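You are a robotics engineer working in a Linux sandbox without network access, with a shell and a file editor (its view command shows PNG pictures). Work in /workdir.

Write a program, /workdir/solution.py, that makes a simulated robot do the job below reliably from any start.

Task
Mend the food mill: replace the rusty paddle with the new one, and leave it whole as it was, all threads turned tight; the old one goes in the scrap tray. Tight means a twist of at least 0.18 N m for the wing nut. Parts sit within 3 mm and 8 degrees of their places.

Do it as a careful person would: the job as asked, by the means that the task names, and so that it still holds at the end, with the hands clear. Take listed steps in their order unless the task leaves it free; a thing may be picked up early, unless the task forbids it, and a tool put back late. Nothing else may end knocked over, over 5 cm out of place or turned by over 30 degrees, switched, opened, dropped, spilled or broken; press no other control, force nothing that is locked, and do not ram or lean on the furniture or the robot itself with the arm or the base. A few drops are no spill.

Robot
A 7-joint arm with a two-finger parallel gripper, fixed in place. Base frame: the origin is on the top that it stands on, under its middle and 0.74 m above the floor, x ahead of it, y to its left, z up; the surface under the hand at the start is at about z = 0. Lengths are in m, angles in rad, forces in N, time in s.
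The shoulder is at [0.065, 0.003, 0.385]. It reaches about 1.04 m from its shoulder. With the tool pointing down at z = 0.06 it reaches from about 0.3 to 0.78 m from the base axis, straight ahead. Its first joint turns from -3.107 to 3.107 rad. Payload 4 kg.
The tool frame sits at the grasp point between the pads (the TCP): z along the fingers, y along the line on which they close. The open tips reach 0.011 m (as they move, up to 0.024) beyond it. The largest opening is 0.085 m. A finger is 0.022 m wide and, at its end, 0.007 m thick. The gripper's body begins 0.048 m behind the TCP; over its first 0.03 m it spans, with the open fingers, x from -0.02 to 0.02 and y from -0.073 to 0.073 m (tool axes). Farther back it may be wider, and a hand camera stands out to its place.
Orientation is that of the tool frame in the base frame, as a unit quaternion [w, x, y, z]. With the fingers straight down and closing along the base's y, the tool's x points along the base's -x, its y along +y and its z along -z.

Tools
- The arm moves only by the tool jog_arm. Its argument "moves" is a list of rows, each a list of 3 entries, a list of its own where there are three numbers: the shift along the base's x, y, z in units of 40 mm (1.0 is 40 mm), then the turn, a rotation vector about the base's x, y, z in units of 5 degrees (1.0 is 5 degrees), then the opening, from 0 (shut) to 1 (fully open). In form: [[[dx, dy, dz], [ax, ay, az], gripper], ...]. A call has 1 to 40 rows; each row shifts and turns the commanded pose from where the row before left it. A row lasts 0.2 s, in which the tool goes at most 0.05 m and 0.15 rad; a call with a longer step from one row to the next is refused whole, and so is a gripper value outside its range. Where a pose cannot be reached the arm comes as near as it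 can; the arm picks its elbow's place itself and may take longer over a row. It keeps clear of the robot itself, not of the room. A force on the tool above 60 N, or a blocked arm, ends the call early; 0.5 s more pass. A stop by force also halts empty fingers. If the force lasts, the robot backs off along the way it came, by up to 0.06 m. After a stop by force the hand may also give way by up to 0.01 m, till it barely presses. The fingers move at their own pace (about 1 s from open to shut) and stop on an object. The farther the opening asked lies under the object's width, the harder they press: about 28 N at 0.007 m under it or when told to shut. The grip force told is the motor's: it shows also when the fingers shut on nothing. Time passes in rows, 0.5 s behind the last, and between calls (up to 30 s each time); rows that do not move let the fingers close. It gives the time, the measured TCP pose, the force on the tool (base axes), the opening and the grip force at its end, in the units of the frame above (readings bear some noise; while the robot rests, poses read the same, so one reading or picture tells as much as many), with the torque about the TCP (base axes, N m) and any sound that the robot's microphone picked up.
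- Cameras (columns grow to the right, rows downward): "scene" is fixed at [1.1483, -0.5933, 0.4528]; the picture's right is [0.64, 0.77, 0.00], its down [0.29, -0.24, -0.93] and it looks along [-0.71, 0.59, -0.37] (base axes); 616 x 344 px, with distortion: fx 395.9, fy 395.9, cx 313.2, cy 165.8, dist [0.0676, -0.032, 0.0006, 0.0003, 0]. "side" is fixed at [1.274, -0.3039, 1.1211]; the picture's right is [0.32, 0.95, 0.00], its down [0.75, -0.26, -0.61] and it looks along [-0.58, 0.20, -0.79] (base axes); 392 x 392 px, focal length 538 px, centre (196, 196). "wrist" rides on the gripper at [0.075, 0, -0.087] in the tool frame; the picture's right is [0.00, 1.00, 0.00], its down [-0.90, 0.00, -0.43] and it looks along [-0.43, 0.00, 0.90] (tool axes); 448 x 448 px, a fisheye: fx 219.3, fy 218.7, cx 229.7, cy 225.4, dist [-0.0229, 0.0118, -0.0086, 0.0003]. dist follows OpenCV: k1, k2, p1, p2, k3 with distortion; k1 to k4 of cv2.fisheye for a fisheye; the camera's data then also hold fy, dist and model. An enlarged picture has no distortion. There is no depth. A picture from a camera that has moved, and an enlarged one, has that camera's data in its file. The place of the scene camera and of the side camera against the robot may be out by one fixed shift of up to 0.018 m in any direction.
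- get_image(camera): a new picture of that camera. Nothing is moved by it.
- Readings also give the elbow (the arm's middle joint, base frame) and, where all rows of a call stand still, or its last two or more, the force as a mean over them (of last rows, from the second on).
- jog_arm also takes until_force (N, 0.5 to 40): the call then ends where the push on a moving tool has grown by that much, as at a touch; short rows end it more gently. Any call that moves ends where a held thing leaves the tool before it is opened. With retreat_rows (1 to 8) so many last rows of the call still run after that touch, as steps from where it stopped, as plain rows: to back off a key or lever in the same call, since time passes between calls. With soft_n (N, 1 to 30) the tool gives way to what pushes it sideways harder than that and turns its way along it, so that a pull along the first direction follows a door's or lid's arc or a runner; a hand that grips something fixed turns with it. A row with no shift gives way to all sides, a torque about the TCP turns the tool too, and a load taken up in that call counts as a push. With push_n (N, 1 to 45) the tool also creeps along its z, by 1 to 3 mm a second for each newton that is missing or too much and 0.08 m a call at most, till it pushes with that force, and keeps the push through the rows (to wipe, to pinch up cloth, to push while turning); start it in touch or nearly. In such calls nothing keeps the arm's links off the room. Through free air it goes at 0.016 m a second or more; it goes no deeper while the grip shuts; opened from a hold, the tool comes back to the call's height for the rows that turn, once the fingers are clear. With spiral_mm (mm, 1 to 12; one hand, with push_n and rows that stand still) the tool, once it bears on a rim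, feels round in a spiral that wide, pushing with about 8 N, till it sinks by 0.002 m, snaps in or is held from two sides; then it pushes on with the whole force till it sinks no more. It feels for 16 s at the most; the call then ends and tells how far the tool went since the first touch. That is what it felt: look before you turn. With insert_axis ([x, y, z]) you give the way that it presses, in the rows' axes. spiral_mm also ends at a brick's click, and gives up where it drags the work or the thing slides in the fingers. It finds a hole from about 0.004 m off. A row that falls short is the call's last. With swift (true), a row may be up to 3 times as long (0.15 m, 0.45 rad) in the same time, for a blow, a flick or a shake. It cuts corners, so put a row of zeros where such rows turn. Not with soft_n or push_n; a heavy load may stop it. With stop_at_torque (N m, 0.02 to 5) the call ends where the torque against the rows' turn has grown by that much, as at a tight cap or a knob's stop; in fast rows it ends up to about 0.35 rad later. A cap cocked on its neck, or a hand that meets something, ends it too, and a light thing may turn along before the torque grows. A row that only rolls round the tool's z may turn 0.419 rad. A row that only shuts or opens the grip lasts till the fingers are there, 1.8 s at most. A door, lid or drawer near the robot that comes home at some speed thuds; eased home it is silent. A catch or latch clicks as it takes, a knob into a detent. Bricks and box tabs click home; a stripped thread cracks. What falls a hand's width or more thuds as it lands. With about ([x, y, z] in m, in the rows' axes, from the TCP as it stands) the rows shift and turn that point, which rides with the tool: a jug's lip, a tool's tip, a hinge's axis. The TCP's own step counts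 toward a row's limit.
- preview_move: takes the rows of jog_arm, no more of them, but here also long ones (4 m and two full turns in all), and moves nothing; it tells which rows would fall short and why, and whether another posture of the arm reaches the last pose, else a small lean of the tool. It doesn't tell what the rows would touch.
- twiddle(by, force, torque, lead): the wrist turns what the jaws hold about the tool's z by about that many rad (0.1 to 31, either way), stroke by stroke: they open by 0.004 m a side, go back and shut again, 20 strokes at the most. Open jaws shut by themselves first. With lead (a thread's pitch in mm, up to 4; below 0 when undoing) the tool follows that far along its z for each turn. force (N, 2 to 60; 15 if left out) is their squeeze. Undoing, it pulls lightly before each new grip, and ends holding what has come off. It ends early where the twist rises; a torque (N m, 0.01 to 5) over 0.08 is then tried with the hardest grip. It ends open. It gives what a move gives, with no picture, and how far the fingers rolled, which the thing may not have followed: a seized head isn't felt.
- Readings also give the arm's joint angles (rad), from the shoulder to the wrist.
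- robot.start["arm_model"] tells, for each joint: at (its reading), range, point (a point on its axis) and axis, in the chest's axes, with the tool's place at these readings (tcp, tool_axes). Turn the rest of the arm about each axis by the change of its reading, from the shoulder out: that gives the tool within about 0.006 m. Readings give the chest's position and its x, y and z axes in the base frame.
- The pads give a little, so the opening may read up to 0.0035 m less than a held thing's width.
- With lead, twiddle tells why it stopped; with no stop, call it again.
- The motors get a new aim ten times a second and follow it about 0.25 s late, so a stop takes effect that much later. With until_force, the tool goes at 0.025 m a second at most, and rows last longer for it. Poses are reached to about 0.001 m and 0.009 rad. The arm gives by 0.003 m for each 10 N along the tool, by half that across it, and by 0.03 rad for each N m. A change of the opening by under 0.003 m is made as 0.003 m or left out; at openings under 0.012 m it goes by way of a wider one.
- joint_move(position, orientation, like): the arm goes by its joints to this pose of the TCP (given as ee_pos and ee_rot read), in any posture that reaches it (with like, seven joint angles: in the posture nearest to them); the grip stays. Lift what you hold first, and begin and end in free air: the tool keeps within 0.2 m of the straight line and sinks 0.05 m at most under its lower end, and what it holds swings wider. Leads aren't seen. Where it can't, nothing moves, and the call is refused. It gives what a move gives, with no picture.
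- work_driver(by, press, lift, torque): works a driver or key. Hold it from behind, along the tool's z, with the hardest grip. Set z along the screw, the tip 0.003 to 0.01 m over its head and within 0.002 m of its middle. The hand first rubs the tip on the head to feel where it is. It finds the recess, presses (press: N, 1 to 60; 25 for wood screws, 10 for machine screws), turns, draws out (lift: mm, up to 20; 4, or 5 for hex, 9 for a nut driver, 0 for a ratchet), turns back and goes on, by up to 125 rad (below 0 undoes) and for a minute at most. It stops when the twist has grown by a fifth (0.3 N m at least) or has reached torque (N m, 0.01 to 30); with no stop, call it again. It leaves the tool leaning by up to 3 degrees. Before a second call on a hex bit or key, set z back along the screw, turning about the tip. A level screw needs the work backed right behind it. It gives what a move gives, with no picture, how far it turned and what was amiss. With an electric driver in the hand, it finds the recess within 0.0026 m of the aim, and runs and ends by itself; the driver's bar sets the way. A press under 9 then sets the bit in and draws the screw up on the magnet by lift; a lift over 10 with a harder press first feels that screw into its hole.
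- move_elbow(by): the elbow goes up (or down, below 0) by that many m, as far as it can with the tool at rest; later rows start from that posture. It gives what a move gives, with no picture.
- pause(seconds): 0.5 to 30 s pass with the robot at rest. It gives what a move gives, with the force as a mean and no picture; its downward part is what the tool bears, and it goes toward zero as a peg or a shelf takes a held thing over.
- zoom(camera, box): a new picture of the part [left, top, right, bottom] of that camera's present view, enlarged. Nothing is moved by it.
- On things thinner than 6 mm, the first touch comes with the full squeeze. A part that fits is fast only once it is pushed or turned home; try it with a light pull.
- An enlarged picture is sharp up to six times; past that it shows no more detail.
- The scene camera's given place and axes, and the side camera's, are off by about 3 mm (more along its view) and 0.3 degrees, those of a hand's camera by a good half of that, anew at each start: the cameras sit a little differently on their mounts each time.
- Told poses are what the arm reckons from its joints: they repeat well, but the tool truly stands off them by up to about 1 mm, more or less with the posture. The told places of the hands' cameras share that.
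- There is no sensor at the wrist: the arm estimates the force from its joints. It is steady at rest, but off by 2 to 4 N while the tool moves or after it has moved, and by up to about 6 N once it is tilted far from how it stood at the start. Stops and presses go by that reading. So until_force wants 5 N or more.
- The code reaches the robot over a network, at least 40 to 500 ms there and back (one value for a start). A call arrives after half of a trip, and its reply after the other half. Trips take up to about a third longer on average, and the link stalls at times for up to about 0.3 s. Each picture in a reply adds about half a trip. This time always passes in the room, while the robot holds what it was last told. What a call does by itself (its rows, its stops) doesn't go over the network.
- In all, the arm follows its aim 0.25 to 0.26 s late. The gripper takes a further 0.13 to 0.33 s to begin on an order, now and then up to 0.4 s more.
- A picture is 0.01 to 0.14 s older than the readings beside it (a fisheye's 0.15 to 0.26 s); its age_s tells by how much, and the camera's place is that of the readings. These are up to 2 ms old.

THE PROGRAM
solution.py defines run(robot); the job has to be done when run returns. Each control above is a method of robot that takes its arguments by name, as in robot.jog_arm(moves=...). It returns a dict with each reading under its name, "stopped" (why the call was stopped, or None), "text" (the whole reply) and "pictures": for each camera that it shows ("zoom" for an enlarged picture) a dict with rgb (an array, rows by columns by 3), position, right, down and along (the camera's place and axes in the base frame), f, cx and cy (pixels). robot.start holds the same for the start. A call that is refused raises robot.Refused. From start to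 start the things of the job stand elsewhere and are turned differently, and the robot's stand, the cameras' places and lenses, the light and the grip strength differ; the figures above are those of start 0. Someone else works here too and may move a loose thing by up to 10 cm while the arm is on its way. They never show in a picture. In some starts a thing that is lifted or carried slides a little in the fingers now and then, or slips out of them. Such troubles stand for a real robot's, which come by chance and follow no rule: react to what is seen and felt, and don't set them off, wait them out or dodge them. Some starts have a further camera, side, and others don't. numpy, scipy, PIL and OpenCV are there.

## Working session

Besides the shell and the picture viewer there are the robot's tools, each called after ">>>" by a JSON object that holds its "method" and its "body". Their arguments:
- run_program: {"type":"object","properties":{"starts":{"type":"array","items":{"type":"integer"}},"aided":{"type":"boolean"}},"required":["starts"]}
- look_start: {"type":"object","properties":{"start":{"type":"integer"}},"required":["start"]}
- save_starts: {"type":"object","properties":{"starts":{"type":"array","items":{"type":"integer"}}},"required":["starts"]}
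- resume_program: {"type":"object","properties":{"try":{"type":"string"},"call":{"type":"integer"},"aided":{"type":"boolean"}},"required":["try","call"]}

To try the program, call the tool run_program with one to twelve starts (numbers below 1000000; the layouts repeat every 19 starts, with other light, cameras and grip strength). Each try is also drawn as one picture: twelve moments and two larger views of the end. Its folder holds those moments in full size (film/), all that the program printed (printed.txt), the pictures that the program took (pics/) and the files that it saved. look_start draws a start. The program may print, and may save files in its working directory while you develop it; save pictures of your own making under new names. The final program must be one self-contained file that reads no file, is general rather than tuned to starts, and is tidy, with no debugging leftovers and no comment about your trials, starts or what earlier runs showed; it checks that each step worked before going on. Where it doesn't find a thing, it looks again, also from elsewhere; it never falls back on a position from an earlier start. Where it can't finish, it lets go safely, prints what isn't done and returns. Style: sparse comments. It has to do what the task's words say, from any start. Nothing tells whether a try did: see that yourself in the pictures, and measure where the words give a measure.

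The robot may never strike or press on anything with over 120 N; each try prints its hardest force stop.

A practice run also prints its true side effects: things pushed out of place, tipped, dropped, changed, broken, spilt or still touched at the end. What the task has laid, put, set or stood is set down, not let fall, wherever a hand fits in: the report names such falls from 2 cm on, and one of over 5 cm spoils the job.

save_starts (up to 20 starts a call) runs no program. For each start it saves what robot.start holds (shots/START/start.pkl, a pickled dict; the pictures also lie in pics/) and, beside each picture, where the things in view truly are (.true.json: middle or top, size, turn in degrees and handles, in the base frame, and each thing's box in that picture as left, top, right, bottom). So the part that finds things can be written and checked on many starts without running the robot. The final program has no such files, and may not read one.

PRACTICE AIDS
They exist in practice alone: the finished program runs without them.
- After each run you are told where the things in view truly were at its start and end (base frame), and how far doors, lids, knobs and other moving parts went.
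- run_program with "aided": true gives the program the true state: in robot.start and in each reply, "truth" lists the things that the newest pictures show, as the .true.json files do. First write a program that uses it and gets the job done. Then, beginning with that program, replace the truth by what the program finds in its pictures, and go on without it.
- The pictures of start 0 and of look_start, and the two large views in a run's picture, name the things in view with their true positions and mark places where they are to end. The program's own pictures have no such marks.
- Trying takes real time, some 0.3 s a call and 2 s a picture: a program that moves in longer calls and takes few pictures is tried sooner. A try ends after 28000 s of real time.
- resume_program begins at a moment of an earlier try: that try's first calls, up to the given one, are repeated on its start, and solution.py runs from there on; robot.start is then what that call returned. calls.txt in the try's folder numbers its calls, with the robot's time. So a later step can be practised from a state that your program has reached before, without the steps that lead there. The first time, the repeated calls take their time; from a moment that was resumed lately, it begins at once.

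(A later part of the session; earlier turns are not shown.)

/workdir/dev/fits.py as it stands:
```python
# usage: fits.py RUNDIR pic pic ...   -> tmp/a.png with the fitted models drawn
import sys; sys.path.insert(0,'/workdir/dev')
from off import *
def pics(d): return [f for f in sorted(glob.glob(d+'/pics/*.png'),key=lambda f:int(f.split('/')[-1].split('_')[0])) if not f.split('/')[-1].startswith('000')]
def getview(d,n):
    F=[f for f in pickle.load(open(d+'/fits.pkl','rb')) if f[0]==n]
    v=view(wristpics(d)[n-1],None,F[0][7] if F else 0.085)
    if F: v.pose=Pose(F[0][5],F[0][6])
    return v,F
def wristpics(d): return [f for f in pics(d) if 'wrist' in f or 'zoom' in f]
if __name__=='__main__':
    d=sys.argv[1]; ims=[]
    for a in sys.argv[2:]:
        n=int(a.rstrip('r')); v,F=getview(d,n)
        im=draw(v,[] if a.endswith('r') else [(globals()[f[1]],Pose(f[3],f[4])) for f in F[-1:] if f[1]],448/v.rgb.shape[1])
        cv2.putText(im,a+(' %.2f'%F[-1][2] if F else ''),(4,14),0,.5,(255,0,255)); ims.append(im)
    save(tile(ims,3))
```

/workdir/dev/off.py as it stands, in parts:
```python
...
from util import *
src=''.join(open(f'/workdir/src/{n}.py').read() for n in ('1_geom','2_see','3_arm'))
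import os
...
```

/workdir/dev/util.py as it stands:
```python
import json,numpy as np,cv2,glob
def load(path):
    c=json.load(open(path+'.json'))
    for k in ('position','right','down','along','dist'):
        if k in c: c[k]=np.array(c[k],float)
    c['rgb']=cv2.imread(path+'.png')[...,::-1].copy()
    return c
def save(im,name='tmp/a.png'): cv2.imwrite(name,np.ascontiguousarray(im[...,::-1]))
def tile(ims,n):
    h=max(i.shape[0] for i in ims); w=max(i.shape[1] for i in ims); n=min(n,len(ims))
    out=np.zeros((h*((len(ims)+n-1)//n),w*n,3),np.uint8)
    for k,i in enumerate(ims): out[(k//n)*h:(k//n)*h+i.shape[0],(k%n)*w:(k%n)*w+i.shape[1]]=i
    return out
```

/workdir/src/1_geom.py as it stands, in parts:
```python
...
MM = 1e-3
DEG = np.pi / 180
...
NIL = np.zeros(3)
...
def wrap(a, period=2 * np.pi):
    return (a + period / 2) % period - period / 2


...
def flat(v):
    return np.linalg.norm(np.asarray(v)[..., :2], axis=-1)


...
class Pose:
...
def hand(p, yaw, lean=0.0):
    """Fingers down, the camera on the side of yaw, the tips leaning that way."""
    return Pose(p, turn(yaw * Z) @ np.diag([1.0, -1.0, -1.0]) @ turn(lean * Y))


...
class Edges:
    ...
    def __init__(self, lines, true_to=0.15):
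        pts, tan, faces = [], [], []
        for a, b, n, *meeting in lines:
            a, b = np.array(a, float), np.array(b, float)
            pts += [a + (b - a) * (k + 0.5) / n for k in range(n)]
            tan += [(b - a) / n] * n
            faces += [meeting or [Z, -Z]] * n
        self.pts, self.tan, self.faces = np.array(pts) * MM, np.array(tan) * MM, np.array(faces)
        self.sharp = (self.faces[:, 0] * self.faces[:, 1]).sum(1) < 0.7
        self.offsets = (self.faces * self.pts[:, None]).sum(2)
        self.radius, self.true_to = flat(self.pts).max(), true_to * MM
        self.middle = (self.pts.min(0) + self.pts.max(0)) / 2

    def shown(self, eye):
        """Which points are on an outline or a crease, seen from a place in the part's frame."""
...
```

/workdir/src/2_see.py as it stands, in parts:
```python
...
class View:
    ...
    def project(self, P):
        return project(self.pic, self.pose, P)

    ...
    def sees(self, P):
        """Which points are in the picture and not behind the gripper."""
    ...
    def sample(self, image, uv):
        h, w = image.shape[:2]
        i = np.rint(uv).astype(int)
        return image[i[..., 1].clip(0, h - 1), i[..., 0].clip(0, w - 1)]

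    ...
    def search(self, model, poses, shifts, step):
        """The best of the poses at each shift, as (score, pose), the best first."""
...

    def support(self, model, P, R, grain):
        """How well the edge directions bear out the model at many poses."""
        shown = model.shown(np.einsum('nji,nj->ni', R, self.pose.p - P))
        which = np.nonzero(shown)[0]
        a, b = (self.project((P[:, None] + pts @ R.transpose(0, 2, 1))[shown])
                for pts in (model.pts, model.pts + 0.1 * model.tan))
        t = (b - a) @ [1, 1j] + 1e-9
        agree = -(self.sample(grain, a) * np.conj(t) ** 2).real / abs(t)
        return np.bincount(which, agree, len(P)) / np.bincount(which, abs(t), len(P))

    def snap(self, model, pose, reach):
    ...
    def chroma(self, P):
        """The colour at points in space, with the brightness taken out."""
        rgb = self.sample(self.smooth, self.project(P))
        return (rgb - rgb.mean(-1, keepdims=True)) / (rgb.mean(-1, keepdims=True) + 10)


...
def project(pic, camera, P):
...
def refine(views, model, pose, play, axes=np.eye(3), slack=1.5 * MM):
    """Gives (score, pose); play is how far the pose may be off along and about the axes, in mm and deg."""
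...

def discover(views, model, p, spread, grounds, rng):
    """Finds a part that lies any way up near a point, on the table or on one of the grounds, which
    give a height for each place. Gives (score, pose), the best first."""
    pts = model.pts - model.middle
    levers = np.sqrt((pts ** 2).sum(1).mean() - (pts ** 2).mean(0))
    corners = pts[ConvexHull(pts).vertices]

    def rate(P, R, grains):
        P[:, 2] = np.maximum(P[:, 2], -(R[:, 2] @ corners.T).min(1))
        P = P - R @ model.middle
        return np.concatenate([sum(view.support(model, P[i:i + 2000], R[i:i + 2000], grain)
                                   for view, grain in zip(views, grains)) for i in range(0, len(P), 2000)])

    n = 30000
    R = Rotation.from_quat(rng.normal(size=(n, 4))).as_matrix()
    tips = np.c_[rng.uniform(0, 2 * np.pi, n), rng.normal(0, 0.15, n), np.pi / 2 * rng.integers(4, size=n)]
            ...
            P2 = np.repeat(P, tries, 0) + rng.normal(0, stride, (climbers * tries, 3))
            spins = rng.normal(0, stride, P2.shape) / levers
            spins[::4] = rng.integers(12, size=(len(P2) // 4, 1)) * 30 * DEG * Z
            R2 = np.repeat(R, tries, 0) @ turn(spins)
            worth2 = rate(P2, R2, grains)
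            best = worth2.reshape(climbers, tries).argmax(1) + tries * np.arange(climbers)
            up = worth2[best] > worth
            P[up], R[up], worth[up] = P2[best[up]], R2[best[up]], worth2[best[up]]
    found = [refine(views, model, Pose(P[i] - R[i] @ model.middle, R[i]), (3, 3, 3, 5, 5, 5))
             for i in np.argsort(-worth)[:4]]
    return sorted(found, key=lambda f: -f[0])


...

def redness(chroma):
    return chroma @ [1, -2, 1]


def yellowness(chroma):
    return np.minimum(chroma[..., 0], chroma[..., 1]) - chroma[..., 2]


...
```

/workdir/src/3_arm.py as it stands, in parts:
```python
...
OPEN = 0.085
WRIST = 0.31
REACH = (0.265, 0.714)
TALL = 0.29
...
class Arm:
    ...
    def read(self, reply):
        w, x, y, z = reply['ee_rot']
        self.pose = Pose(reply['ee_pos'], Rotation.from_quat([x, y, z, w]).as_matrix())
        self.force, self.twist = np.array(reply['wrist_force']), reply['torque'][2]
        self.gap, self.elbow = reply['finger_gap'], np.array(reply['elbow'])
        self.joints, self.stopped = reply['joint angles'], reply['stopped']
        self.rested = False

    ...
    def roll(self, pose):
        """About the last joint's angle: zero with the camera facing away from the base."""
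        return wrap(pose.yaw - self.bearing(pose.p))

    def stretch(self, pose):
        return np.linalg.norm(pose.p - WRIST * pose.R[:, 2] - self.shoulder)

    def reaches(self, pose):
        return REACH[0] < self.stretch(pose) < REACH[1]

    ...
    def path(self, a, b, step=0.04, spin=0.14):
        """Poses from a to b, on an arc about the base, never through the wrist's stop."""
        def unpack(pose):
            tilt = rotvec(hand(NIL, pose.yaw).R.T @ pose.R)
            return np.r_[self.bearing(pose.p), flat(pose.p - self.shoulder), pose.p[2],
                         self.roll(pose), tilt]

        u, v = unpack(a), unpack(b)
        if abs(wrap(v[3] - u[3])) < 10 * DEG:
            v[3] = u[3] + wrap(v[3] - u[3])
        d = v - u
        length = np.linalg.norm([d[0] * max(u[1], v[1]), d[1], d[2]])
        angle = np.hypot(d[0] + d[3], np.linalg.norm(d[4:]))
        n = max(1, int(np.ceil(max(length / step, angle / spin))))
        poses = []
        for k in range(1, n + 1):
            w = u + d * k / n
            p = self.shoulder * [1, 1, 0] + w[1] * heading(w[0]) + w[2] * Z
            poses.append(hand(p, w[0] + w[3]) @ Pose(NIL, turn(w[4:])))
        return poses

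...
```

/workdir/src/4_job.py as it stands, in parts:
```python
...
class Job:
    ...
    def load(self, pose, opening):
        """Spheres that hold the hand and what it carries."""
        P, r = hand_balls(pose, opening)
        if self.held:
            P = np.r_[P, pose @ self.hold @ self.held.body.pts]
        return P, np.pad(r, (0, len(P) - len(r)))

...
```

```bash
cd /workdir && cat > dev/tint.py <<'EOF'
import sys; sys.path.insert(0,'/workdir/dev')
from fits import *
for d in sorted(glob.glob('/workdir/runs/02[01]_start*')):
    seen=set()
    for l in open(d+'/log.txt'):
        m=re.search(r'discover (\w+) \[(\S+).*pics \[(.*)\]',l)
        if not m: continue
        sc=float(m.group(2).rstrip(']'))
        if sc<0.3: continue
        ns=[int(x) for x in m.group(3).split(',')]
        cs=[]
        for n in ns:
            v,F=getview(d,n); f=[f for f in F if f[1]==m.group(1)][0]
            model=globals()[f[1]]; pose=Pose(f[3],f[4])
            P=pose@(model.pts-2*MM*model.faces.sum(1))
            cs.append(v.chroma(P[v.sees(P)]))
        key=tuple(np.round(pose.p*50))
        if key in seen: continue
        seen.add(key)
        c=np.concatenate(cs)
        print(d[-11:],m.group(1)[:6],sc,ns[0],np.round(pose.p*1000),round(pose.tilt/DEG),'med',np.round(np.median(c,0),2),'red %.2f yel %.2f teal %.2f'%((redness(c)>0.3).mean(),(yellowness(c)>0.35).mean(),(c[:,0]<-0.15).mean()))
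EOF
python dev/tint.py
```

```text
/020_start0 PADDLE 0.64 9 [461. 110.  -0.] 0 med [-0.04  0.01  0.03] red 0.00 yel 0.00 teal 0.00
/020_start1 PADDLE 0.69 9 [381. -17.  -0.] 0 med [-0.02  0.01  0.01] red 0.00 yel 0.00 teal 0.00
/020_start1 NUT_BO 0.62 55 [674.  14.   0.] 0 med [-0.02  0.    0.02] red 0.00 yel 0.00 teal 0.14
/020_start1 NUT_BO 0.58 92 [629.  -2.   0.] 0 med [-0.02  0.01  0.02] red 0.00 yel 0.00 teal 0.07
/020_start1 NUT_BO 0.59 115 [508. 100.   1.] 0 med [-0.02  0.    0.02] red 0.00 yel 0.00 teal 0.06
020_start11 PADDLE 0.69 9 [ 248. -281.   -0.] 0 med [ 0.01 -0.   -0.01] red 0.00 yel 0.00 teal 0.00
020_start12 PADDLE 0.68 9 [284. 264.  -0.] 0 med [-0.    0.01 -0.01] red 0.00 yel 0.00 teal 0.00
020_start12 CRANK_ 0.65 19 [424. 465.  13.] 89 med [ 0.21  0.03 -0.25] red 0.00 yel 0.03 teal 0.00
020_start12 CRANK_ 0.63 24 [395. 436.   1.] 0 med [ 0.22  0.04 -0.26] red 0.00 yel 0.02 teal 0.01
020_start13 PADDLE 0.72 9 [ 38. 822.  -1.] 0 med [-0.04  0.01  0.04] red 0.00 yel 0.00 teal 0.02
020_start16 PADDLE 0.65 9 [326. 528.  -0.] 0 med [-0.02  0.01  0.01] red 0.00 yel 0.00 teal 0.00
020_start17 PADDLE 0.66 9 [416.  48.  -0.] 0 med [ 0.01  0.01 -0.01] red 0.00 yel 0.00 teal 0.00
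020_start18 PADDLE 0.69 9 [503. 641.  -1.] 0 med [-0.05  0.01  0.05] red 0.00 yel 0.00 teal 0.05
020_start18 NUT_BO 0.61 85 [520. 360.   9.] 98 med [-0.04 -0.    0.04] red 0.00 yel 0.00 teal 0.10
020_start18 NUT_BO 0.6 90 [514. 372.  -0.] 0 med [-0.04  0.01  0.03] red 0.00 yel 0.00 teal 0.06
/020_start2 PADDLE 0.63 9 [384. 113.  -1.] 0 med [-0.07  0.01  0.06] red 0.00 yel 0.00 teal 0.06
/020_start4 PADDLE 0.71 9 [647. 329.  -0.] 0 med [ 0.01  0.01 -0.02] red 0.00 yel 0.00 teal 0.00
/020_start4 BRIDGE 0.45 61 [549.  50.  31.] 89 med [ 0.64 -0.28 -0.38] red 0.91 yel 0.02 teal 0.00
/020_start6 PADDLE 0.65 9 [638.  13.   1.] 0 med [-0.    0.01 -0.  ] red 0.00 yel 0.00 teal 0.00
/020_start7 PADDLE 0.68 9 [549.  91.  -0.] 0 med [-0.02  0.02  0.01] red 0.00 yel 0.00 teal 0.00
/020_start7 NUT_BO 0.55 86 [509. -53.  -0.] 1 med [-0.01  0.01  0.  ] red 0.00 yel 0.00 teal 0.02
/020_start7 NUT_BO 0.53 92 [485.   4.   1.] 1 med [-0.01  0.01  0.  ] red 0.00 yel 0.00 teal 0.03
/021_start0 PADDLE 0.66 12 [461. 110.  -0.] 0 med [-0.04  0.01  0.03] red 0.00 yel 0.00 teal 0.01
/021_start0 CRANK_ 0.39 20 [ 701. -160.   34.] 77 med [ 0.35  0.2  -0.55] red 0.00 yel 0.93 teal 0.04
/021_start0 CRANK_ 0.64 26 [706.  58.  13.] 91 med [ 0.16  0.04 -0.2 ] red 0.00 yel 0.00 teal 0.01
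/021_start0 CRANK_ 0.7 32 [677. 126.   1.] 0 med [ 0.16  0.04 -0.2 ] red 0.00 yel 0.00 teal 0.00
/021_start0 CRANK_ 0.32 40 [ 557. -158.  100.] 105 med [ 0.31 -0.08 -0.22] red 0.41 yel 0.00 teal 0.00
/021_start0 CRANK_ 0.38 52 [ 703. -168.   29.] 94 med [ 0.34  0.19 -0.53] red 0.05 yel 0.90 teal 0.00
/021_start0 CRANK_ 0.34 58 [ 605. -169.  118.] 173 med [ 0.52 -0.24 -0.28] red 0.87 yel 0.00 teal 0.00
/021_start0 CRANK_ 0.31 61 [ 513. -101.  119.] 110 med [ 0.12 -0.03 -0.09] red 0.09 yel 0.00 teal 0.00
/021_start0 CRANK_ 0.3 74 [ 601. -295.   42.] 104 med [ 0.27  0.15 -0.41] red 0.00 yel 0.75 teal 0.18
/021_start0 CRANK_ 0.36 77 [ 571. -133.  117.] 167 med [ 0.46 -0.18 -0.28] red 0.70 yel 0.00 teal 0.00
/021_start0 CRANK_ 0.33 83 [ 401. -226.   32.] 116 med [-0.24  0.1   0.13] red 0.00 yel 0.00 teal 0.74
/021_start0 CRANK_ 0.34 86 [ 466. -321.   51.] 99 med [-0.21  0.09  0.12] red 0.00 yel 0.00 teal 0.74
/021_start0 CRANK_ 0.4 105 [ 605. -289.   35.] 111 med [ 0.31  0.18 -0.49] red 0.00 yel 0.98 teal 0.01
/021_start0 CRANK_ 0.3 111 [551. -94.  98.] 115 med [ 0.26 -0.06 -0.2 ] red 0.18 yel 0.00 teal 0.00
/021_start0 CRANK_ 0.34 127 [ 605. -298.    7.] 104 med [ 0.28  0.16 -0.43] red 0.00 yel 0.95 teal 0.03
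/021_start0 CRANK_ 0.33 142 [ 357. -166.   36.] 110 med [-0.23  0.1   0.13] red 0.00 yel 0.00 teal 0.72
/021_start0 CRANK_ 0.32 164 [ 526. -106.   96.] 99 med [ 0.08 -0.02 -0.06] red 0.09 yel 0.00 teal 0.00
/021_start0 CRANK_ 0.31 170 [ 578. -143.  109.] 162 med [ 0.41 -0.15 -0.28] red 0.62 yel 0.00 teal 0.00
/021_start0 CRANK_ 0.35 179 [ 585. -133.   88.] 115 med [-0.03 -0.    0.03] red 0.11 yel 0.00 teal 0.00
/021_start0 CRANK_ 0.31 189 [ 603. -300.   15.] 97 med [ 0.27  0.15 -0.42] red 0.00 yel 0.87 teal 0.06
/021_start0 CRANK_ 0.32 192 [ 581. -194.    9.] 80 med [ 0.28  0.15 -0.43] red 0.01 yel 0.77 teal 0.16
/021_start0 CRANK_ 0.36 201 [ 539. -102.  116.] 167 med [ 0.54 -0.25 -0.29] red 0.70 yel 0.00 teal 0.00
/021_start0 CRANK_ 0.33 207 [ 552. -137.  143.] 94 med [ 0.1  -0.03 -0.06] red 0.02 yel 0.02 teal 0.00
/021_start0 CRANK_ 0.3 213 [547. -75.  85.] 19 med [ 0.06 -0.01 -0.03] red 0.00 yel 0.00 teal 0.00
/021_start0 CRANK_ 0.34 226 [ 694. -170.   53.] 102 med [ 0.29  0.15 -0.42] red 0.05 yel 0.64 teal 0.05
/021_start0 CRANK_ 0.31 272 [ 537. -103.  105.] 156 med [ 0.54 -0.25 -0.29] red 0.68 yel 0.00 teal 0.00
/021_start0 CRANK_ 0.32 278 [562. -95. 112.] 115 med [ 0.15 -0.02 -0.13] red 0.01 yel 0.00 teal 0.00
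/021_start0 CRANK_ 0.37 295 [ 612. -304.    9.] 104 med [ 0.28  0.15 -0.44] red 0.00 yel 0.92 teal 0.03
/021_start0 CRANK_ 0.35 301 [ 722. -184.   26.] 95 med [ 0.36  0.21 -0.57] red 0.00 yel 1.00 teal 0.00
/021_start0 CRANK_ 0.3 304 [ 589. -159.  124.] 101 med [ 0.29 -0.07 -0.21] red 0.25 yel 0.00 teal 0.00
/021_start0 CRANK_ 0.38 307 [ 710. -174.   30.] 93 med [ 0.33  0.19 -0.53] red 0.05 yel 0.89 teal 0.00
/021_start0 CRANK_ 0.31 313 [ 565. -140.   32.] 95 med [ 0.23 -0.05 -0.18] red 0.04 yel 0.00 teal 0.00
021_start10 PADDLE 0.65 12 [662. 485.  -0.] 0 med [ 0.01  0.01 -0.02] red 0.00 yel 0.00 teal 0.00
021_start10 CRANK_ 0.33 23 [314. 280.  60.] 99 med [ 0.29  0.13 -0.4 ] red 0.07 yel 0.73 teal 0.03
021_start10 CRANK_ 0.36 29 [469. 232.  19.] 100 med [ 0.14 -0.   -0.11] red 0.06 yel 0.14 teal 0.09
021_start10 CRANK_ 0.36 32 [332. 299.  34.] 106 med [-0.14  0.08  0.05] red 0.03 yel 0.09 teal 0.33
021_start10 CRANK_ 0.31 35 [491. 358. 123.] 136 med [ 0.24  0.02 -0.26] red 0.02 yel 0.01 teal 0.00
021_start10 CRANK_ 0.33 38 [536. 453. 119.] 173 med [ 0.34 -0.13 -0.22] red 0.68 yel 0.00 teal 0.00
021_start10 CRANK_ 0.31 41 [441. 385. 119.] 119 med [ 0.14 -0.03 -0.12] red 0.08 yel 0.01 teal 0.00
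021_start10 CRANK_ 0.31 44 [536. 454. 108.] 179 med [ 0.39 -0.17 -0.22] red 0.93 yel 0.00 teal 0.00
021_start10 CRANK_ 0.37 51 [324. 293.   9.] 102 med [ 0.31  0.14 -0.45] red 0.00 yel 0.95 teal 0.00
021_start10 CRANK_ 0.37 54 [445. 267.  18.] 92 med [ 0.33  0.14 -0.47] red 0.00 yel 0.98 teal 0.00
021_start10 CRANK_ 0.36 57 [322. 290.  36.] 100 med [-0.14  0.09  0.06] red 0.00 yel 0.12 teal 0.41
021_start10 CRANK_ 0.36 63 [472. 230.  22.] 100 med [ 0.15 -0.   -0.11] red 0.07 yel 0.15 teal 0.07
021_start10 CRANK_ 0.38 92 [418. 176.  30.] 102 med [ 0.38  0.17 -0.56] red 0.00 yel 1.00 teal 0.00
021_start10 CRANK_ 0.34 95 [436. 282.  16.] 93 med [ 0.31  0.13 -0.44] red 0.00 yel 0.96 teal 0.00
021_start10 CRANK_ 0.35 98 [470. 233.  20.] 100 med [ 0.14 -0.01 -0.11] red 0.06 yel 0.13 teal 0.11
021_start10 CRANK_ 0.38 104 [322. 316.  28.] 82 med [ 0.26  0.09 -0.21] red 0.05 yel 0.42 teal 0.02
021_start10 CRANK_ 0.54 107 [484. 346. 114.] 83 med [ 0.24  0.02 -0.26] red 0.02 yel 0.01 teal 0.00
021_start10 CRANK_ 0.33 143 [415. 188.  56.] 114 med [ 0.31  0.14 -0.45] red 0.00 yel 0.94 teal 0.00
021_start10 CRANK_ 0.3 156 [322. 304.  21.] 87 med [ 0.32  0.14 -0.47] red 0.00 yel 0.99 teal 0.00
021_start10 CRANK_ 0.38 162 [456. 222.  30.] 67 med [-0.12  0.09  0.05] red 0.00 yel 0.40 teal 0.09
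021_start10 CRANK_ 0.35 196 [357. 327.  29.] 98 med [-0.16  0.1   0.07] red 0.00 yel 0.13 teal 0.55
021_start10 CRANK_ 0.31 205 [378. 537.  15.] 89 med [ 0.03  0.01 -0.04] red 0.07 yel 0.00 teal 0.00
021_start10 CRANK_ 0.35 217 [365. 335.  10.] 103 med [ 0.3   0.14 -0.44] red 0.01 yel 0.93 teal 0.00
021_start10 CRANK_ 0.35 223 [307. 287.  40.] 106 med [ 0.35  0.13 -0.42] red 0.16 yel 0.76 teal 0.00
021_start10 CRANK_ 0.38 247 [371. 336.  24.] 99 med [-0.16  0.1   0.06] red 0.00 yel 0.14 teal 0.54
021_start10 CRANK_ 0.32 253 [303. 289.  26.] 107 med [ 0.35  0.13 -0.42] red 0.17 yel 0.76 teal 0.00
021_start10 CRANK_ 0.33 271 [449. 275.  60.] 100 med [-0.13  0.08  0.06] red 0.00 yel 0.17 teal 0.16
021_start10 CRANK_ 0.3 277 [470. 385. 117.] 165 med [ 0.45 -0.19 -0.26] red 0.82 yel 0.00 teal 0.00
021_start10 CRANK_ 0.3 292 [483. 418. 120.] 92 med [ 0.15 -0.04 -0.11] red 0.00 yel 0.01 teal 0.00
021_start10 CRANK_ 0.39 326 [309. 308.  33.] 82 med [ 0.28  0.12 -0.4 ] red 0.07 yel 0.59 teal 0.03
021_start10 CRANK_ 0.31 329 [450. 281.  21.] 94 med [ 0.3   0.12 -0.41] red 0.01 yel 0.67 teal 0.02
021_start10 CRANK_ 0.3 335 [391. 531.  51.] 117 med [-0.17  0.1   0.07] red 0.00 yel 0.00 teal 0.83
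021_start10 CRANK_ 0.32 338 [473. 239.  55.] 100 med [ 0.14 -0.01 -0.11] red 0.06 yel 0.15 teal 0.09
021_start10 CRANK_ 0.31 344 [468. 346. 105.] 173 med [ 0.24  0.02 -0.26] red 0.02 yel 0.00 teal 0.00
/021_start2 PADDLE 0.68 12 [384. 113.  -0.] 0 med [-0.07  0.01  0.06] red 0.00 yel 0.00 teal 0.04
/021_start2 CRANK_ 0.33 26 [575. -65. 116.] 166 med [ 0.51 -0.25 -0.26] red 0.69 yel 0.00 teal 0.00
/021_start2 CRANK_ 0.3 32 [ 642. -135.  108.] 176 med [ 0.58 -0.27 -0.31] red 0.92 yel 0.00 teal 0.00
/021_start2 CRANK_ 0.39 38 [ 803. -185.   31.] 106 med [ 0.27  0.18 -0.44] red 0.00 yel 0.99 teal 0.00
/021_start2 CRANK_ 0.37 41 [ 687. -299.   15.] 96 med [ 0.22  0.15 -0.37] red 0.00 yel 0.83 teal 0.07
/021_start3 PADDLE 0.66 12 [395. 127.  -0.] 0 med [-0.04  0.    0.04] red 0.00 yel 0.00 teal 0.01
/021_start3 CRANK_ 0.38 20 [542. -94.  79.] 81 med [ 0.16  0.03 -0.18] red 0.00 yel 0.00 teal 0.00
/021_start3 CRANK_ 0.57 23 [519. -96.  60.] 69 med [ 0.17  0.03 -0.2 ] red 0.02 yel 0.00 teal 0.00
/021_start5 PADDLE 0.67 12 [541.  63.  -0.] 0 med [-0.03  0.    0.03] red 0.00 yel 0.00 teal 0.01
/021_start5 CRANK_ 0.37 20 [416. -22.  32.] 99 med [ 0.19  0.03 -0.22] red 0.00 yel 0.00 teal 0.24
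/021_start5 CRANK_ 0.64 23 [ 378. -128.   14.] 90 med [ 0.19  0.03 -0.22] red 0.00 yel 0.00 teal 0.01
/021_start6 PADDLE 0.63 12 [638.  13.   1.] 0 med [-0.    0.01 -0.01] red 0.00 yel 0.00 teal 0.00
/021_start6 CRANK_ 0.62 20 [ 526. -154.   15.] 96 med [ 0.21  0.03 -0.25] red 0.00 yel 0.00 teal 0.00
/021_start8 PADDLE 0.69 12 [543. -20.  -0.] 0 med [-0.02  0.01  0.01] red 0.00 yel 0.00 teal 0.01
/021_start8 CRANK_ 0.71 20 [530. -82.  13.] 92 med [ 0.19  0.04 -0.23] red 0.00 yel 0.00 teal 0.00
/021_start9 PADDLE 0.68 12 [456.  83.   0.] 0 med [ 0.01  0.01 -0.02] red 0.00 yel 0.00 teal 0.00
/021_start9 CRANK_ 0.52 20 [602.  18.  13.] 92 med [-0.16  0.09  0.07] red 0.00 yel 0.00 teal 0.56
/021_start9 CRANK_ 0.67 26 [554.  50.  14.] 92 med [ 0.2   0.03 -0.23] red 0.00 yel 0.00 teal 0.00
/021_start9 CRANK_ 0.67 32 [663. 146.   1.] 0 med [ 0.22  0.03 -0.25] red 0.00 yel 0.01 teal 0.00
/021_start9 CRANK_ 0.34 40 [515. -48. 131.] 111 med [ 0.06 -0.01 -0.05] red 0.14 yel 0.00 teal 0.00
/021_start9 CRANK_ 0.34 43 [ 599. -157.  114.] 150 med [ 0.69 -0.3  -0.4 ] red 0.96 yel 0.00 teal 0.00
/021_start9 CRANK_ 0.38 46 [495. -56. 117.] 166 med [ 0.59 -0.24 -0.36] red 0.76 yel 0.00 teal 0.00
/021_start9 CRANK_ 0.32 49 [468. -31. 117.] 164 med [ 0.47 -0.19 -0.29] red 0.74 yel 0.00 teal 0.00
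/021_start9 CRANK_ 0.37 52 [ 656. -335.   15.] 101 med [ 0.31  0.14 -0.45] red 0.00 yel 0.95 teal 0.00
/021_start9 CRANK_ 0.37 55 [ 608. -171.  117.] 173 med [ 0.58 -0.25 -0.33] red 0.86 yel 0.00 teal 0.00
/021_start9 CRANK_ 0.37 61 [ 537. -120.  123.] 94 med [ 0.2  -0.03 -0.17] red 0.10 yel 0.02 teal 0.00
/021_start9 CRANK_ 0.31 68 [469. -27. 109.] 177 med [ 0.56 -0.24 -0.31] red 0.91 yel 0.00 teal 0.00
/021_start9 CRANK_ 0.31 71 [ 525. -127.  101.] 110 med [ 0.37 -0.13 -0.29] red 0.59 yel 0.01 teal 0.00
/021_start9 CRANK_ 0.37 74 [ 524. -104.   97.] 93 med [ 0.12 -0.01 -0.1 ] red 0.08 yel 0.01 teal 0.05
/021_start9 CRANK_ 0.36 77 [502. -51.  19.] 95 med [ 0.04 -0.   -0.04] red 0.19 yel 0.00 teal 0.00
/021_start9 CRANK_ 0.36 80 [518. -81.  66.] 116 med [ 0.34 -0.06 -0.28] red 0.21 yel 0.00 teal 0.00
/021_start9 CRANK_ 0.43 83 [ 763. -225.   41.] 118 med [ 0.33  0.14 -0.47] red 0.00 yel 1.00 teal 0.00
/021_start9 CRANK_ 0.32 89 [ 598. -164.  102.] 29 med [ 0.68 -0.29 -0.39] red 0.83 yel 0.00 teal 0.00
/021_start9 CRANK_ 0.38 99 [ 775. -225.   29.] 101 med [ 0.38  0.17 -0.55] red 0.00 yel 1.00 teal 0.00
/021_start9 CRANK_ 0.44 111 [ 783. -235.   30.] 107 med [ 0.35  0.16 -0.51] red 0.00 yel 1.00 teal 0.00
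/021_start9 CRANK_ 0.34 114 [ 795. -244.   32.] 102 med [ 0.4   0.18 -0.58] red 0.00 yel 0.99 teal 0.00
/021_start9 CRANK_ 0.3 117 [ 783. -356.   21.] 91 med [ 0.35  0.15 -0.5 ] red 0.00 yel 0.99 teal 0.00
/021_start9 CRANK_ 0.33 123 [ 564. -150.  126.] 117 med [ 0.37 -0.08 -0.29] red 0.37 yel 0.01 teal 0.00
/021_start9 CRANK_ 0.37 132 [533. -69.  60.] 86 med [ 0.07 -0.01 -0.06] red 0.01 yel 0.00 teal 0.01
/021_start9 CRANK_ 0.36 135 [ 548. -131.  122.] 93 med [ 0.3  -0.05 -0.21] red 0.10 yel 0.02 teal 0.00
/021_start9 CRANK_ 0.42 159 [ 783. -236.   31.] 107 med [ 0.36  0.16 -0.51] red 0.00 yel 1.00 teal 0.00
/021_start9 CRANK_ 0.36 168 [ 704. -203.   32.] 115 med [-0.12  0.09  0.04] red 0.04 yel 0.20 teal 0.17
/021_start9 CRANK_ 0.35 174 [553. -94.  94.] 94 med [ 0.08 -0.02 -0.07] red 0.07 yel 0.00 teal 0.00
/021_start9 CRANK_ 0.32 177 [ 531. -151.   75.] 151 med [ 0.32 -0.06 -0.25] red 0.00 yel 0.00 teal 0.00
/021_start9 CRANK_ 0.33 180 [ 586. -132.   88.] 111 med [ 0.04 -0.   -0.04] red 0.09 yel 0.00 teal 0.00
/021_start9 CRANK_ 0.39 183 [527. -94. 122.] 93 med [ 0.13 -0.02 -0.12] red 0.36 yel 0.00 teal 0.10
/021_start9 CRANK_ 0.39 191 [ 795. -242.   19.] 99 med [ 0.35  0.15 -0.5 ] red 0.00 yel 1.00 teal 0.00
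/021_start9 CRANK_ 0.32 194 [ 691. -365.   17.] 112 med [ 0.38  0.16 -0.54] red 0.00 yel 0.99 teal 0.00
/021_start9 CRANK_ 0.34 200 [ 592. -174.   14.] 109 med [ 0.33 -0.07 -0.26] red 0.33 yel 0.00 teal 0.04
/021_start9 CRANK_ 0.35 203 [498. -47.  21.] 95 med [ 0.09 -0.01 -0.07] red 0.24 yel 0.00 teal 0.00
/021_start9 CRANK_ 0.3 206 [ 583. -155.  130.] 101 med [ 0.38 -0.08 -0.28] red 0.31 yel 0.03 teal 0.00
/021_start9 CRANK_ 0.35 209 [504. -46. 104.] 91 med [ 0.04 -0.   -0.04] red 0.07 yel 0.00 teal 0.00
/021_start9 CRANK_ 0.48 222 [ 544. -146.   50.] 94 med [ 0.45 -0.11 -0.32] red 0.53 yel 0.01 teal 0.00
/021_start9 CRANK_ 0.34 225 [469. -30. 115.] 166 med [ 0.67 -0.29 -0.38] red 0.88 yel 0.01 teal 0.00
/021_start9 CRANK_ 0.36 231 [ 619. -156.   38.] 93 med [ 0.46 -0.17 -0.3 ] red 0.63 yel 0.00 teal 0.00
/021_start9 CRANK_ 0.36 234 [494. -61. 141.] 174 med [ 0.4  -0.14 -0.24] red 0.75 yel 0.00 teal 0.00
/021_start9 CRANK_ 0.3 240 [ 539. -103.  107.] 29 med [ 0.67 -0.29 -0.39] red 0.84 yel 0.00 teal 0.00
/021_start9 CRANK_ 0.4 246 [524. -28. 110.] 97 med [ 0.26 -0.05 -0.26] red 0.43 yel 0.01 teal 0.00
/021_start9 CRANK_ 0.44 253 [ 506. -105.   66.] 92 med [ 0.45 -0.16 -0.34] red 0.62 yel 0.02 teal 0.00
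/021_start9 CRANK_ 0.36 259 [ 554. -134.  103.] 99 med [ 0.34 -0.07 -0.28] red 0.10 yel 0.04 teal 0.00
/021_start9 CRANK_ 0.38 262 [ 539. -100.  117.] 167 med [ 0.61 -0.27 -0.35] red 0.73 yel 0.00 teal 0.00
/021_start9 CRANK_ 0.33 265 [ 569. -155.  125.] 117 med [ 0.37 -0.08 -0.29] red 0.39 yel 0.01 teal 0.00
/021_start9 CRANK_ 0.34 268 [ 683. -238.   14.] 77 med [ 0.33  0.14 -0.48] red 0.00 yel 0.80 teal 0.00
/021_start9 CRANK_ 0.35 271 [ 530. -113.  131.] 94 med [ 0.13 -0.02 -0.12] red 0.17 yel 0.00 teal 0.08
/021_start9 CRANK_ 0.37 274 [548. -22.  66.] 95 med [ 0.42 -0.18 -0.23] red 0.66 yel 0.00 teal 0.12
/021_start9 CRANK_ 0.39 284 [ 527. -130.   48.] 94 med [ 0.48 -0.19 -0.32] red 0.60 yel 0.01 teal 0.00
/021_start9 CRANK_ 0.38 290 [ 517. -102.  145.] 94 med [ 0.06 -0.   -0.05] red 0.16 yel 0.01 teal 0.33
/021_start9 CRANK_ 0.33 296 [ 530. -148.   63.] 165 med [ 0.31 -0.05 -0.24] red 0.01 yel 0.00 teal 0.00
/021_start9 CRANK_ 0.36 302 [ 610. -169.  108.] 177 med [ 0.53 -0.23 -0.3 ] red 0.91 yel 0.00 teal 0.00
/021_start9 CRANK_ 0.43 315 [512. -98.  49.] 87 med [ 0.13 -0.03 -0.09] red 0.07 yel 0.01 teal 0.00
/021_start9 CRANK_ 0.34 318 [553. -78.  95.] 87 med [ 0.49 -0.2  -0.3 ] red 0.55 yel 0.00 teal 0.00
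/021_start9 CRANK_ 0.39 324 [ 526. -123.  111.] 170 med [ 0.11 -0.03 -0.09] red 0.05 yel 0.00 teal 0.00
/021_start9 CRANK_ 0.35 333 [ 558. -124.   86.] 15 med [ 0.48 -0.21 -0.27] red 0.67 yel 0.00 teal 0.00
/021_start9 CRANK_ 0.34 339 [496. -56. 109.] 158 med [ 0.65 -0.27 -0.38] red 0.74 yel 0.00 teal 0.00
/021_start9 CRANK_ 0.48 345 [ 536. -138.   45.] 93 med [ 0.49 -0.11 -0.34] red 0.52 yel 0.04 teal 0.00
/021_start9 CRANK_ 0.32 369 [559. -93. 110.] 116 med [ 0.09 -0.02 -0.07] red 0.03 yel 0.00 teal 0.00
/021_start9 CRANK_ 0.33 391 [ 555. -120.   97.] 24 med [ 0.53 -0.24 -0.3 ] red 0.72 yel 0.00 teal 0.00
/021_start9 CRANK_ 0.32 422 [483. -42. 117.] 160 med [ 0.65 -0.28 -0.37] red 0.87 yel 0.01 teal 0.00
/021_start9 CRANK_ 0.33 431 [ 579. -139.  111.] 146 med [ 0.58 -0.23 -0.37] red 0.65 yel 0.00 teal 0.00
/021_start9 CRANK_ 0.39 456 [ 536. -121.  145.] 94 med [ 0.25 -0.03 -0.19] red 0.15 yel 0.02 teal 0.03
/021_start9 CRANK_ 0.42 469 [513. -99.  52.] 87 med [ 0.13 -0.03 -0.1 ] red 0.08 yel 0.01 teal 0.00
/021_start9 CRANK_ 0.38 472 [ 585. -161.  145.] 84 med [ 0.15 -0.04 -0.12] red 0.15 yel 0.00 teal 0.05
/021_start9 CRANK_ 0.33 481 [ 571. -159.   99.] 116 med [ 0.63 -0.26 -0.37] red 0.66 yel 0.00 teal 0.00
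/021_start9 CRANK_ 0.36 493 [534. -74.  52.] 86 med [ 0.08 -0.01 -0.06] red 0.01 yel 0.00 teal 0.00
```

```bash
cd /workdir && python dev/fits.py runs/021_start0 43r 44r 45r 52r 53r 54r && cp tmp/a.png tmp/b.png && python dev/fits.py runs/020_start4 61r 62r 60r
```

```text
(no output)
```

```bash
cd /workdir && cp -r src old/src_021 && python - <<'EOF'
import re
def sub(f, a, b, n=1):
    s=open(f).read(); assert s.count(a)==n, (f, a, s.count(a)); open(f,'w').write(s.replace(a,b))
g,s,a,j=[f'src/{n}.py' for n in ('1_geom','2_see','3_arm','4_job')]
sub(g,"""        self.middle = (self.pts.min(0) + self.pts.max(0)) / 2
""","""        self.middle = (self.pts.min(0) + self.pts.max(0)) / 2
        self.inner = (self.pts - 2 * MM * self.faces.sum(1))[::5]
""")
sub(s,"""    def support(self, model, P, R, grain):
        \"\"\"How well the edge directions bear out the model at many poses.\"\"\"
""","""    def support(self, model, P, R, grain, likeness):
        \"\"\"How well edge directions and colours bear out the model at many poses.\"\"\"
""")
sub(s,"""        return np.bincount(which, agree, len(P)) / np.bincount(which, abs(t), len(P))
""","""        alike = self.sample(likeness, self.project(P[:, None] + model.inner @ R.transpose(0, 2, 1)))
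        return np.bincount(which, agree, len(P)) / np.bincount(which, abs(t), len(P)) + 0.4 * alike.mean(1)
""")
sub(s,"""        \"\"\"The colour at points in space, with the brightness taken out.\"\"\"
        rgb = self.sample(self.smooth, self.project(P))
        return (rgb - rgb.mean(-1, keepdims=True)) / (rgb.mean(-1, keepdims=True) + 10)
""","""        return chroma(self.sample(self.smooth, self.project(P)))


def chroma(rgb):
    \"\"\"A colour with the brightness taken out.\"\"\"
    return (rgb - rgb.mean(-1, keepdims=True)) / (rgb.mean(-1, keepdims=True) + 10)


def likeness(colours, tint):
    return np.exp(-0.5 * ((colours - tint) ** 2).sum(-1) / (0.07 + 0.13 * np.linalg.norm(tint)) ** 2)
""")
sub(s,"def discover(views, model, p, spread, grounds, rng):","def discover(views, model, tint, p, spread, grounds, rng):")
sub(s,"""    corners = pts[ConvexHull(pts).vertices]
""","""    corners = pts[ConvexHull(pts).vertices]
    alike = [likeness(chroma(view.smooth), tint) for view in views]
""")
sub(s,"""        return np.concatenate([sum(view.support(model, P[i:i + 2000], R[i:i + 2000], grain)
                                   for view, grain in zip(views, grains)) for i in range(0, len(P), 2000)])
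""","""        return np.concatenate([sum(view.support(model, P[i:i + 2000], R[i:i + 2000], *images)
                                   for view, *images in zip(views, grains, alike))
                               for i in range(0, len(P), 2000)])

    def judge(P, R):
        score, pose = refine(views, model, Pose(P - R @ model.middle, R), (3, 3, 3, 5, 5, 5))
        share = np.mean([likeness(view.chroma(pose @ model.inner), tint) for view in views])
        return score * min(share / 0.5, 1), pose
""")
sub(s,"""    found = [refine(views, model, Pose(P[i] - R[i] @ model.middle, R[i]), (3, 3, 3, 5, 5, 5))
             for i in np.argsort(-worth)[:4]]
    return sorted(found, key=lambda f: -f[0])
""","""    return sorted((judge(P[i], R[i]) for i in np.argsort(-worth)[:4]), key=lambda f: -f[0])
""")
sub(s,"""def redness(chroma):
    return chroma @ [1, -2, 1]


def yellowness(chroma):
    return np.minimum(chroma[..., 0], chroma[..., 1]) - chroma[..., 2]
""","""def redness(colours):
    return colours @ [1, -2, 1]


def yellowness(colours):
    return np.minimum(colours[..., 0], colours[..., 1]) - colours[..., 2]
""")
sub(s,"def support(self, model, P, R, grain, likeness):","def support(self, model, P, R, grain, alike):")
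sub(s,"""        alike = self.sample(likeness, self.project(P[:, None] + model.inner @ R.transpose(0, 2, 1)))
        return np.bincount(which, agree, len(P)) / np.bincount(which, abs(t), len(P)) + 0.4 * alike.mean(1)
""","""        share = self.sample(alike, self.project(P[:, None] + model.inner @ R.transpose(0, 2, 1))).mean(1)
        return np.bincount(which, agree, len(P)) / np.bincount(which, abs(t), len(P)) + 0.4 * share
""")
sub(a,"WRIST = 0.31\n","UPPER_ARM, FOREARM, WRIST = 0.42, 0.314, 0.31\n")
sub(a,"""    def reaches(self, pose):
""","""    def wrist(self, pose):
        \"\"\"About the last three joints' angles, with the elbow straight up; for poses within reach.\"\"\"
        w, d = pose.p - WRIST * pose.R[:, 2] - self.shoulder, self.stretch(pose)
        dip = np.arccos((d ** 2 + FOREARM ** 2 - UPPER_ARM ** 2) / (2 * d * FOREARM))
        M = pose.R.T @ hand(NIL, np.arctan2(w[1], w[0]), np.arctan2(flat(w), -w[2]) - dip).R
        last = self.roll(pose) + wrap(np.arctan2(M[1, 2], M[0, 2]) - self.roll(pose))
        return np.arctan2(M[2, 1], -M[2, 0]), np.arccos(M[2, 2]), last

    def reaches(self, pose):
""")
sub(a,"angle = np.hypot(d[0] + d[3], np.linalg.norm(d[4:]))","angle = abs(d[0] + d[3]) + np.linalg.norm(d[4:])")
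EOF
cat > dev/t_wrist.py <<'EOF'
import sys; sys.path.insert(0,'/workdir/dev')
from off import *
class R: start=_st if '_st' in globals() else pickle.load(open('/workdir/shots/0/start.pkl','rb'))
arm=Arm(R)
print(arm.shoulder)
for p,yaw,lean,side in [((.5,0,.05),0,0,0),((.5,0,.05),1,0,0),((.5,0,.05),-2,0,0),((.42,0,.03),0,0,0),((.5,0,.05),0,.5,0),((.5,0,.05),0,-.5,0),((.5,0,.05),1.57,1.1,0),((.5,0,.05),-1.57,1.1,0),((.75,0,.05),0,.5,0),((.45,0,.05),2.5,1.1,0)]:
    h=hand(p,yaw,lean); print(p,yaw,lean,round(arm.stretch(h),3),np.round(arm.wrist(h),2) if arm.reaches(h) else None)
EOF
python dev/t_wrist.py; grep -h -A3 'settled' runs/020_start0/log.txt | grep -B3 ' grip 0' | grep -E 'settled|grip' | sed -n 1,8p | cut -c1-200
```

```text
[ 6.000e-02 -1.000e-04  3.849e-01]
(0.5, 0, 0.05) 0 0 0.441 [ 0.    0.38 -0.  ]
(0.5, 0, 0.05) 1 0 0.441 [0.   0.38 1.  ]
(0.5, 0, 0.05) -2 0 0.441 [ 0.    0.38 -2.  ]
(0.42, 0, 0.03) 0 0 0.363 [ 0.    0.11 -0.  ]
(0.5, 0, 0.05) 0 0.5 0.298 [ 3.14  0.65 -3.14]
(0.5, 0, 0.05) 0 -0.5 0.592 [-0.    1.22 -0.  ]
(0.5, 0, 0.05) 1.57 1.1 0.554 [-0.9   1.31  2.83]
(0.5, 0, 0.05) -1.57 1.1 0.555 [ 0.9   1.31 -2.83]
(0.75, 0, 0.05) 0 0.5 0.545 [ 0.    0.08 -0.  ]
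(0.45, 0, 0.05) 2.5 1.1 0.662 [-0.34  1.81  2.88]
[  38   74.6]   settled [0.09 0.48 0.05] [ 0.16 -0.02 -0.05] at (543.0,-75.6,138.2 y-104.9 t180.0) roll -96
[  41   77.7]   grip 0 gap 23.9 F [ 0.9 -1.1  1.2] T -0.05 j [-0.04  0.76  0.19  1.7  -0.21  0.7  -1.49]
[  57  104.6]   settled [-0.09  0.08  0.43] [-0.36  0.03  0.09] at (467.7,-29.8,133.9 y-45.0 t180.0) roll -41
[  59  106.9]   grip 0 gap 16.7 F [0.4 0.9 0.3] T 0.04 j [-0.11  0.66 -0.05  1.98  0.08  0.51 -0.78]
[  63  114.9]   settled [ 0.62 -0.05  0.9 ] [-0.01 -0.16  0.27] at (467.6,-29.8,133.5 y-94.2 t180.0) roll -90
[  65  117.2]   grip 0 gap 16.1 F [-0.2  0.9  0.9] T -0.11 j [ 0.09  0.66  0.24  1.99 -0.3   0.52 -1.28]
[  69  126.1]   settled [ 0.12 -0.05  0.3 ] [-0.01 -0.16  0.27] at (467.6,-29.8,133.5 y-94.2 t180.0) roll -90
[  71  128.4]   grip 0 gap 16.1 F [3.1 0.3 1.8] T -0.32 j [ 0.11  0.66  0.27  1.99 -0.33  0.53 -1.25]
```

```bash
cd /workdir && cat > dev/t_wrist.py <<'EOF'
import sys; sys.path.insert(0,'/workdir/dev')
from off import *
class R: start=pickle.load(open('/workdir/shots/0/start.pkl','rb'))
arm=Arm(R)
for lean in (45,66):
  for r in (0.45,0.55,0.68):
    print('lean',lean,'r',r, end=': ')
    for yaw in (30,45,60,75,90,120,150):
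        h=hand((r,0,0.03),yaw*DEG,lean*DEG); print(yaw,np.round(np.array(arm.wrist(h))/DEG).astype(int) if arm.reaches(h) else None,end=' ')
    print()
EOF
python dev/t_wrist.py; for d in runs/021_start{3,5,6,8,9,0} runs/020_start{12,18} runs/019_start1; do echo == $d; grep -m1 -A14 'stand_up' $d/log.txt | grep -E 'grip|!|jog|UNF' | head -4| cut -c1-220; done
```

```text
lean 45 r 0.45: 30 [-139   67 -149] 45 [-118   52  205] 60 [-94  45 191] 75 [-70  46 177] 90 [-52  52 167] 120 [-29  67 162] 150 [-14  80 168] 
lean 45 r 0.55: 30 [-137   53  191] 45 [-112   46  183] 60 [-86  45 169] 75 [-64  51 157] 90 [-48  60 151] 120 [-29  82 152] 150 [-15 102 162] 
lean 45 r 0.68: 30 [-126   38  167] 45 [-96  40 153] 60 [-72  47 140] 75 [-55  59 134] 90 [-44  74 131] 120 None 150 None 
lean 66 r 0.45: 30 [-118   83 -138] 45 [-100   68  209] 60 [-81  64 193] 75 [-64  67 179] 90 [-50  74 169] 120 [-32  93 162] 150 [-17 111 166] 
lean 66 r 0.55: 30 [-127   80  202] 45 [-105   68  192] 60 [-84  66 177] 75 [-66  72 164] 90 [-53  82 156] 120 None 150 None 
lean 66 r 0.68: 30 [-130   67  182] 45 [-105   63  170] 60 [-83  67 155] 75 [-66  78 142] 90 None 120 None 150 None 
== runs/021_start3
[  72  161.7]     jog_arm {'until_force': 6} n 19 [517.9  88.7  42. ] F [-0.7 -2.1 -1.3] T 0.37 gap 22.4 | stopped in row 19: the force on the tool changed by as much as was asked; the commanded po | 
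[  73  163.4]   grip 53 gap 53.5 F [-0.3 -2.9 -1.1] T 0.53 j [-0.31  1.52 -0.06  2.32  0.71 -1.62  0.53]
[  75  169.7]     jog_arm {} n 28 [493.2  77.1 159.5] F [ 1.  -1.6 -1.6] T 0.62 gap 85.1 |  | out of reach, approached as far as the arm can: row 12 (row 12: joint 4 at its end (1 is at the shoulder); short by 0.005 m an
[  76  172.7]     jog_arm {} n 31 [491.7  79.  166.1] F [ 0.6 -2.2 -1.8] T 0.43 gap 85.1 |  | out of reach, approached as far as the arm can: row 11 (row 11: joint 4 at its end (1 is at the shoulder); short by 0.003 m an
== runs/021_start5
[  70  162.1]     jog_arm {} n 40 [378.7 172.2 182.3] F [ 0.  -0.3 -4. ] T -0.01 gap 22.8 |  | out of reach, approached as far as the arm can: row 20 (row 20: joint 4 at its end (1 is at the shoulder); short by 0.004 m a
[  72  173.9]     jog_arm {} n 40 [399.5 194.2 186.9] F [ 0.5  1.2 -2.9] T -0.01 gap 22.8 |  | out of reach, approached as far as the arm can: row 16 (row 16: joint 4 at its end (1 is at the shoulder); short by 0.002 m a
[  73  180.3] ! stand_up Short the hand fell short of its goal
[  73  180.3] ! bring Short the hand fell short of its goal
== runs/021_start6
[  67  146.7]     jog_arm {} n 40 [ 356.  -183.5  172.6] F [ 1.5  0.6 -0.9] T -0.14 gap 22.8 |  | out of reach, approached as far as the arm can: row 12 (row 12: joint 4 at its end (1 is at the shoulder); short by 0.002 
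[  69  154.0]     jog_arm {} n 40 [ 351.4 -198.4  178.8] F [ 0.   0.6 -0.8] T -0.12 gap 22.8 |  | out of reach, approached as far as the arm can: row 10 (row 10: joint 4 at its end (1 is at the shoulder); short by 0.002 
[  70  157.1] ! stand_up Short the hand fell short of its goal
[  70  157.1] ! bring Short the hand fell short of its goal
== runs/021_start8
[  69  128.9] REFUSED jog_arm row 19 steps farther than a row can; nothing moved
[  71  130.4] REFUSED jog_arm row 19 steps farther than a row can; nothing moved
== runs/021_start9
[  84  215.8]     jog_arm {'until_force': 6} n 18 [625.1 102.   40.6] F [1.5 0.1 0.2] T -0.07 gap 22.8 | stopped in row 18: the force on the tool changed by as much as was asked; the commanded po | 
[  85  217.8]   grip 53 gap 53.6 F [ 1.3  2.6 -0.7] T -0.41 j [ 0.84  1.35  0.26  1.84 -1.24 -0.92 -0.13]
[ 100  255.2]     jog_arm {'until_force': 9} n 6 [650.8 124.4  26.6] F [ 0.3 -0.5 -0.7] T 0.06 gap 53.2 |  | 
[ 103  259.5]   grip 0 gap 24.0 F [ 0.1  0.8 -0.6] T 0.0 j [ 0.34  1.15  0.27  1.23 -0.34  0.81  1.07]
== runs/021_start0
[  79  178.7]     jog_arm {'until_force': 6} n 19 [626.5 101.7  51.1] F [ 2.3  0.3 -1.2] T 0.27 gap 22.9 | stopped in row 18: the force on the tool changed by as much as was asked; the commanded po | 
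[  80  180.1]   grip 43 gap 42.8 F [ 2.3  0.7 -1.5] T 0.28 j [ 0.22  1.32  0.68  1.01 -1.08  1.49 -0.5 ]
[  94  210.1]     jog_arm {'until_force': 9} n 6 [656.3 111.6  25.9] F [ 1.  -0.5  0.9] T 0.09 gap 53.3 |  | 
[  97  213.8]   grip 0 gap 23.9 F [ 1.1 -0.6  1.1] T 0.09 j [ 0.43  1.2   0.53  1.22 -0.66  0.9   0.82]
== runs/020_start12
[  60  114.4] > UNFOLD [ 0.44  1.21 -0.48  1.14 -3.02 -1.26  2.36]
[  71  129.4]     jog_arm {'until_force': 6} n 18 [394.7 379.8  51.9] F [-1.8 -0.4  0.6] T 0.05 gap 22.7 | stopped in row 18: the force on the tool changed by as much as was asked; the commanded po | 
[  72  131.2]   grip 43 gap 42.5 F [-1.6 -0.2  0.4] T 0.06 j [ 0.32  1.36 -0.82  1.12 -2.66 -1.28  2.15]
[  73  133.8] > UNFOLD [ 0.31  1.3  -0.87  1.07 -2.68 -1.4   2.15]
== runs/020_start18
== runs/019_start1
[ 300  532.4]     jog_arm {'until_force': 6} n 19 [425.9 327.3  24. ] F [-1.4 -2.6  0.2] T 0.38 gap 35.2 | stopped in row 19: the force on the tool changed by as much as was asked; the commanded po | 
[ 301  534.1]   grip 55 gap 55.6 F [-1.7 -2.5  0.5] T 0.34 j [ 0.26  1.53 -0.09  2.23  0.65 -1.57  0.48]
[ 315  568.0]     jog_arm {'until_force': 9} n 6 [428.8 334.8  25.6] F [-0.2  0.   0.3] T 0.19 gap 46.4 |  | 
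```

```bash
cd /workdir && python - <<'EOF'
import sys; sys.path.insert(0,'/workdir/dev')
from off import *
ims=[]
for s in (0,4,11,13,16,18):
    ims.append(cv2.resize(cv2.cvtColor(cv2.imread(f'runs/020_start{s}/pics/000_scene.png'),cv2.COLOR_BGR2RGB),(448,250)))
save(tile(ims,3))
EOF
```

```text
(no output)
```

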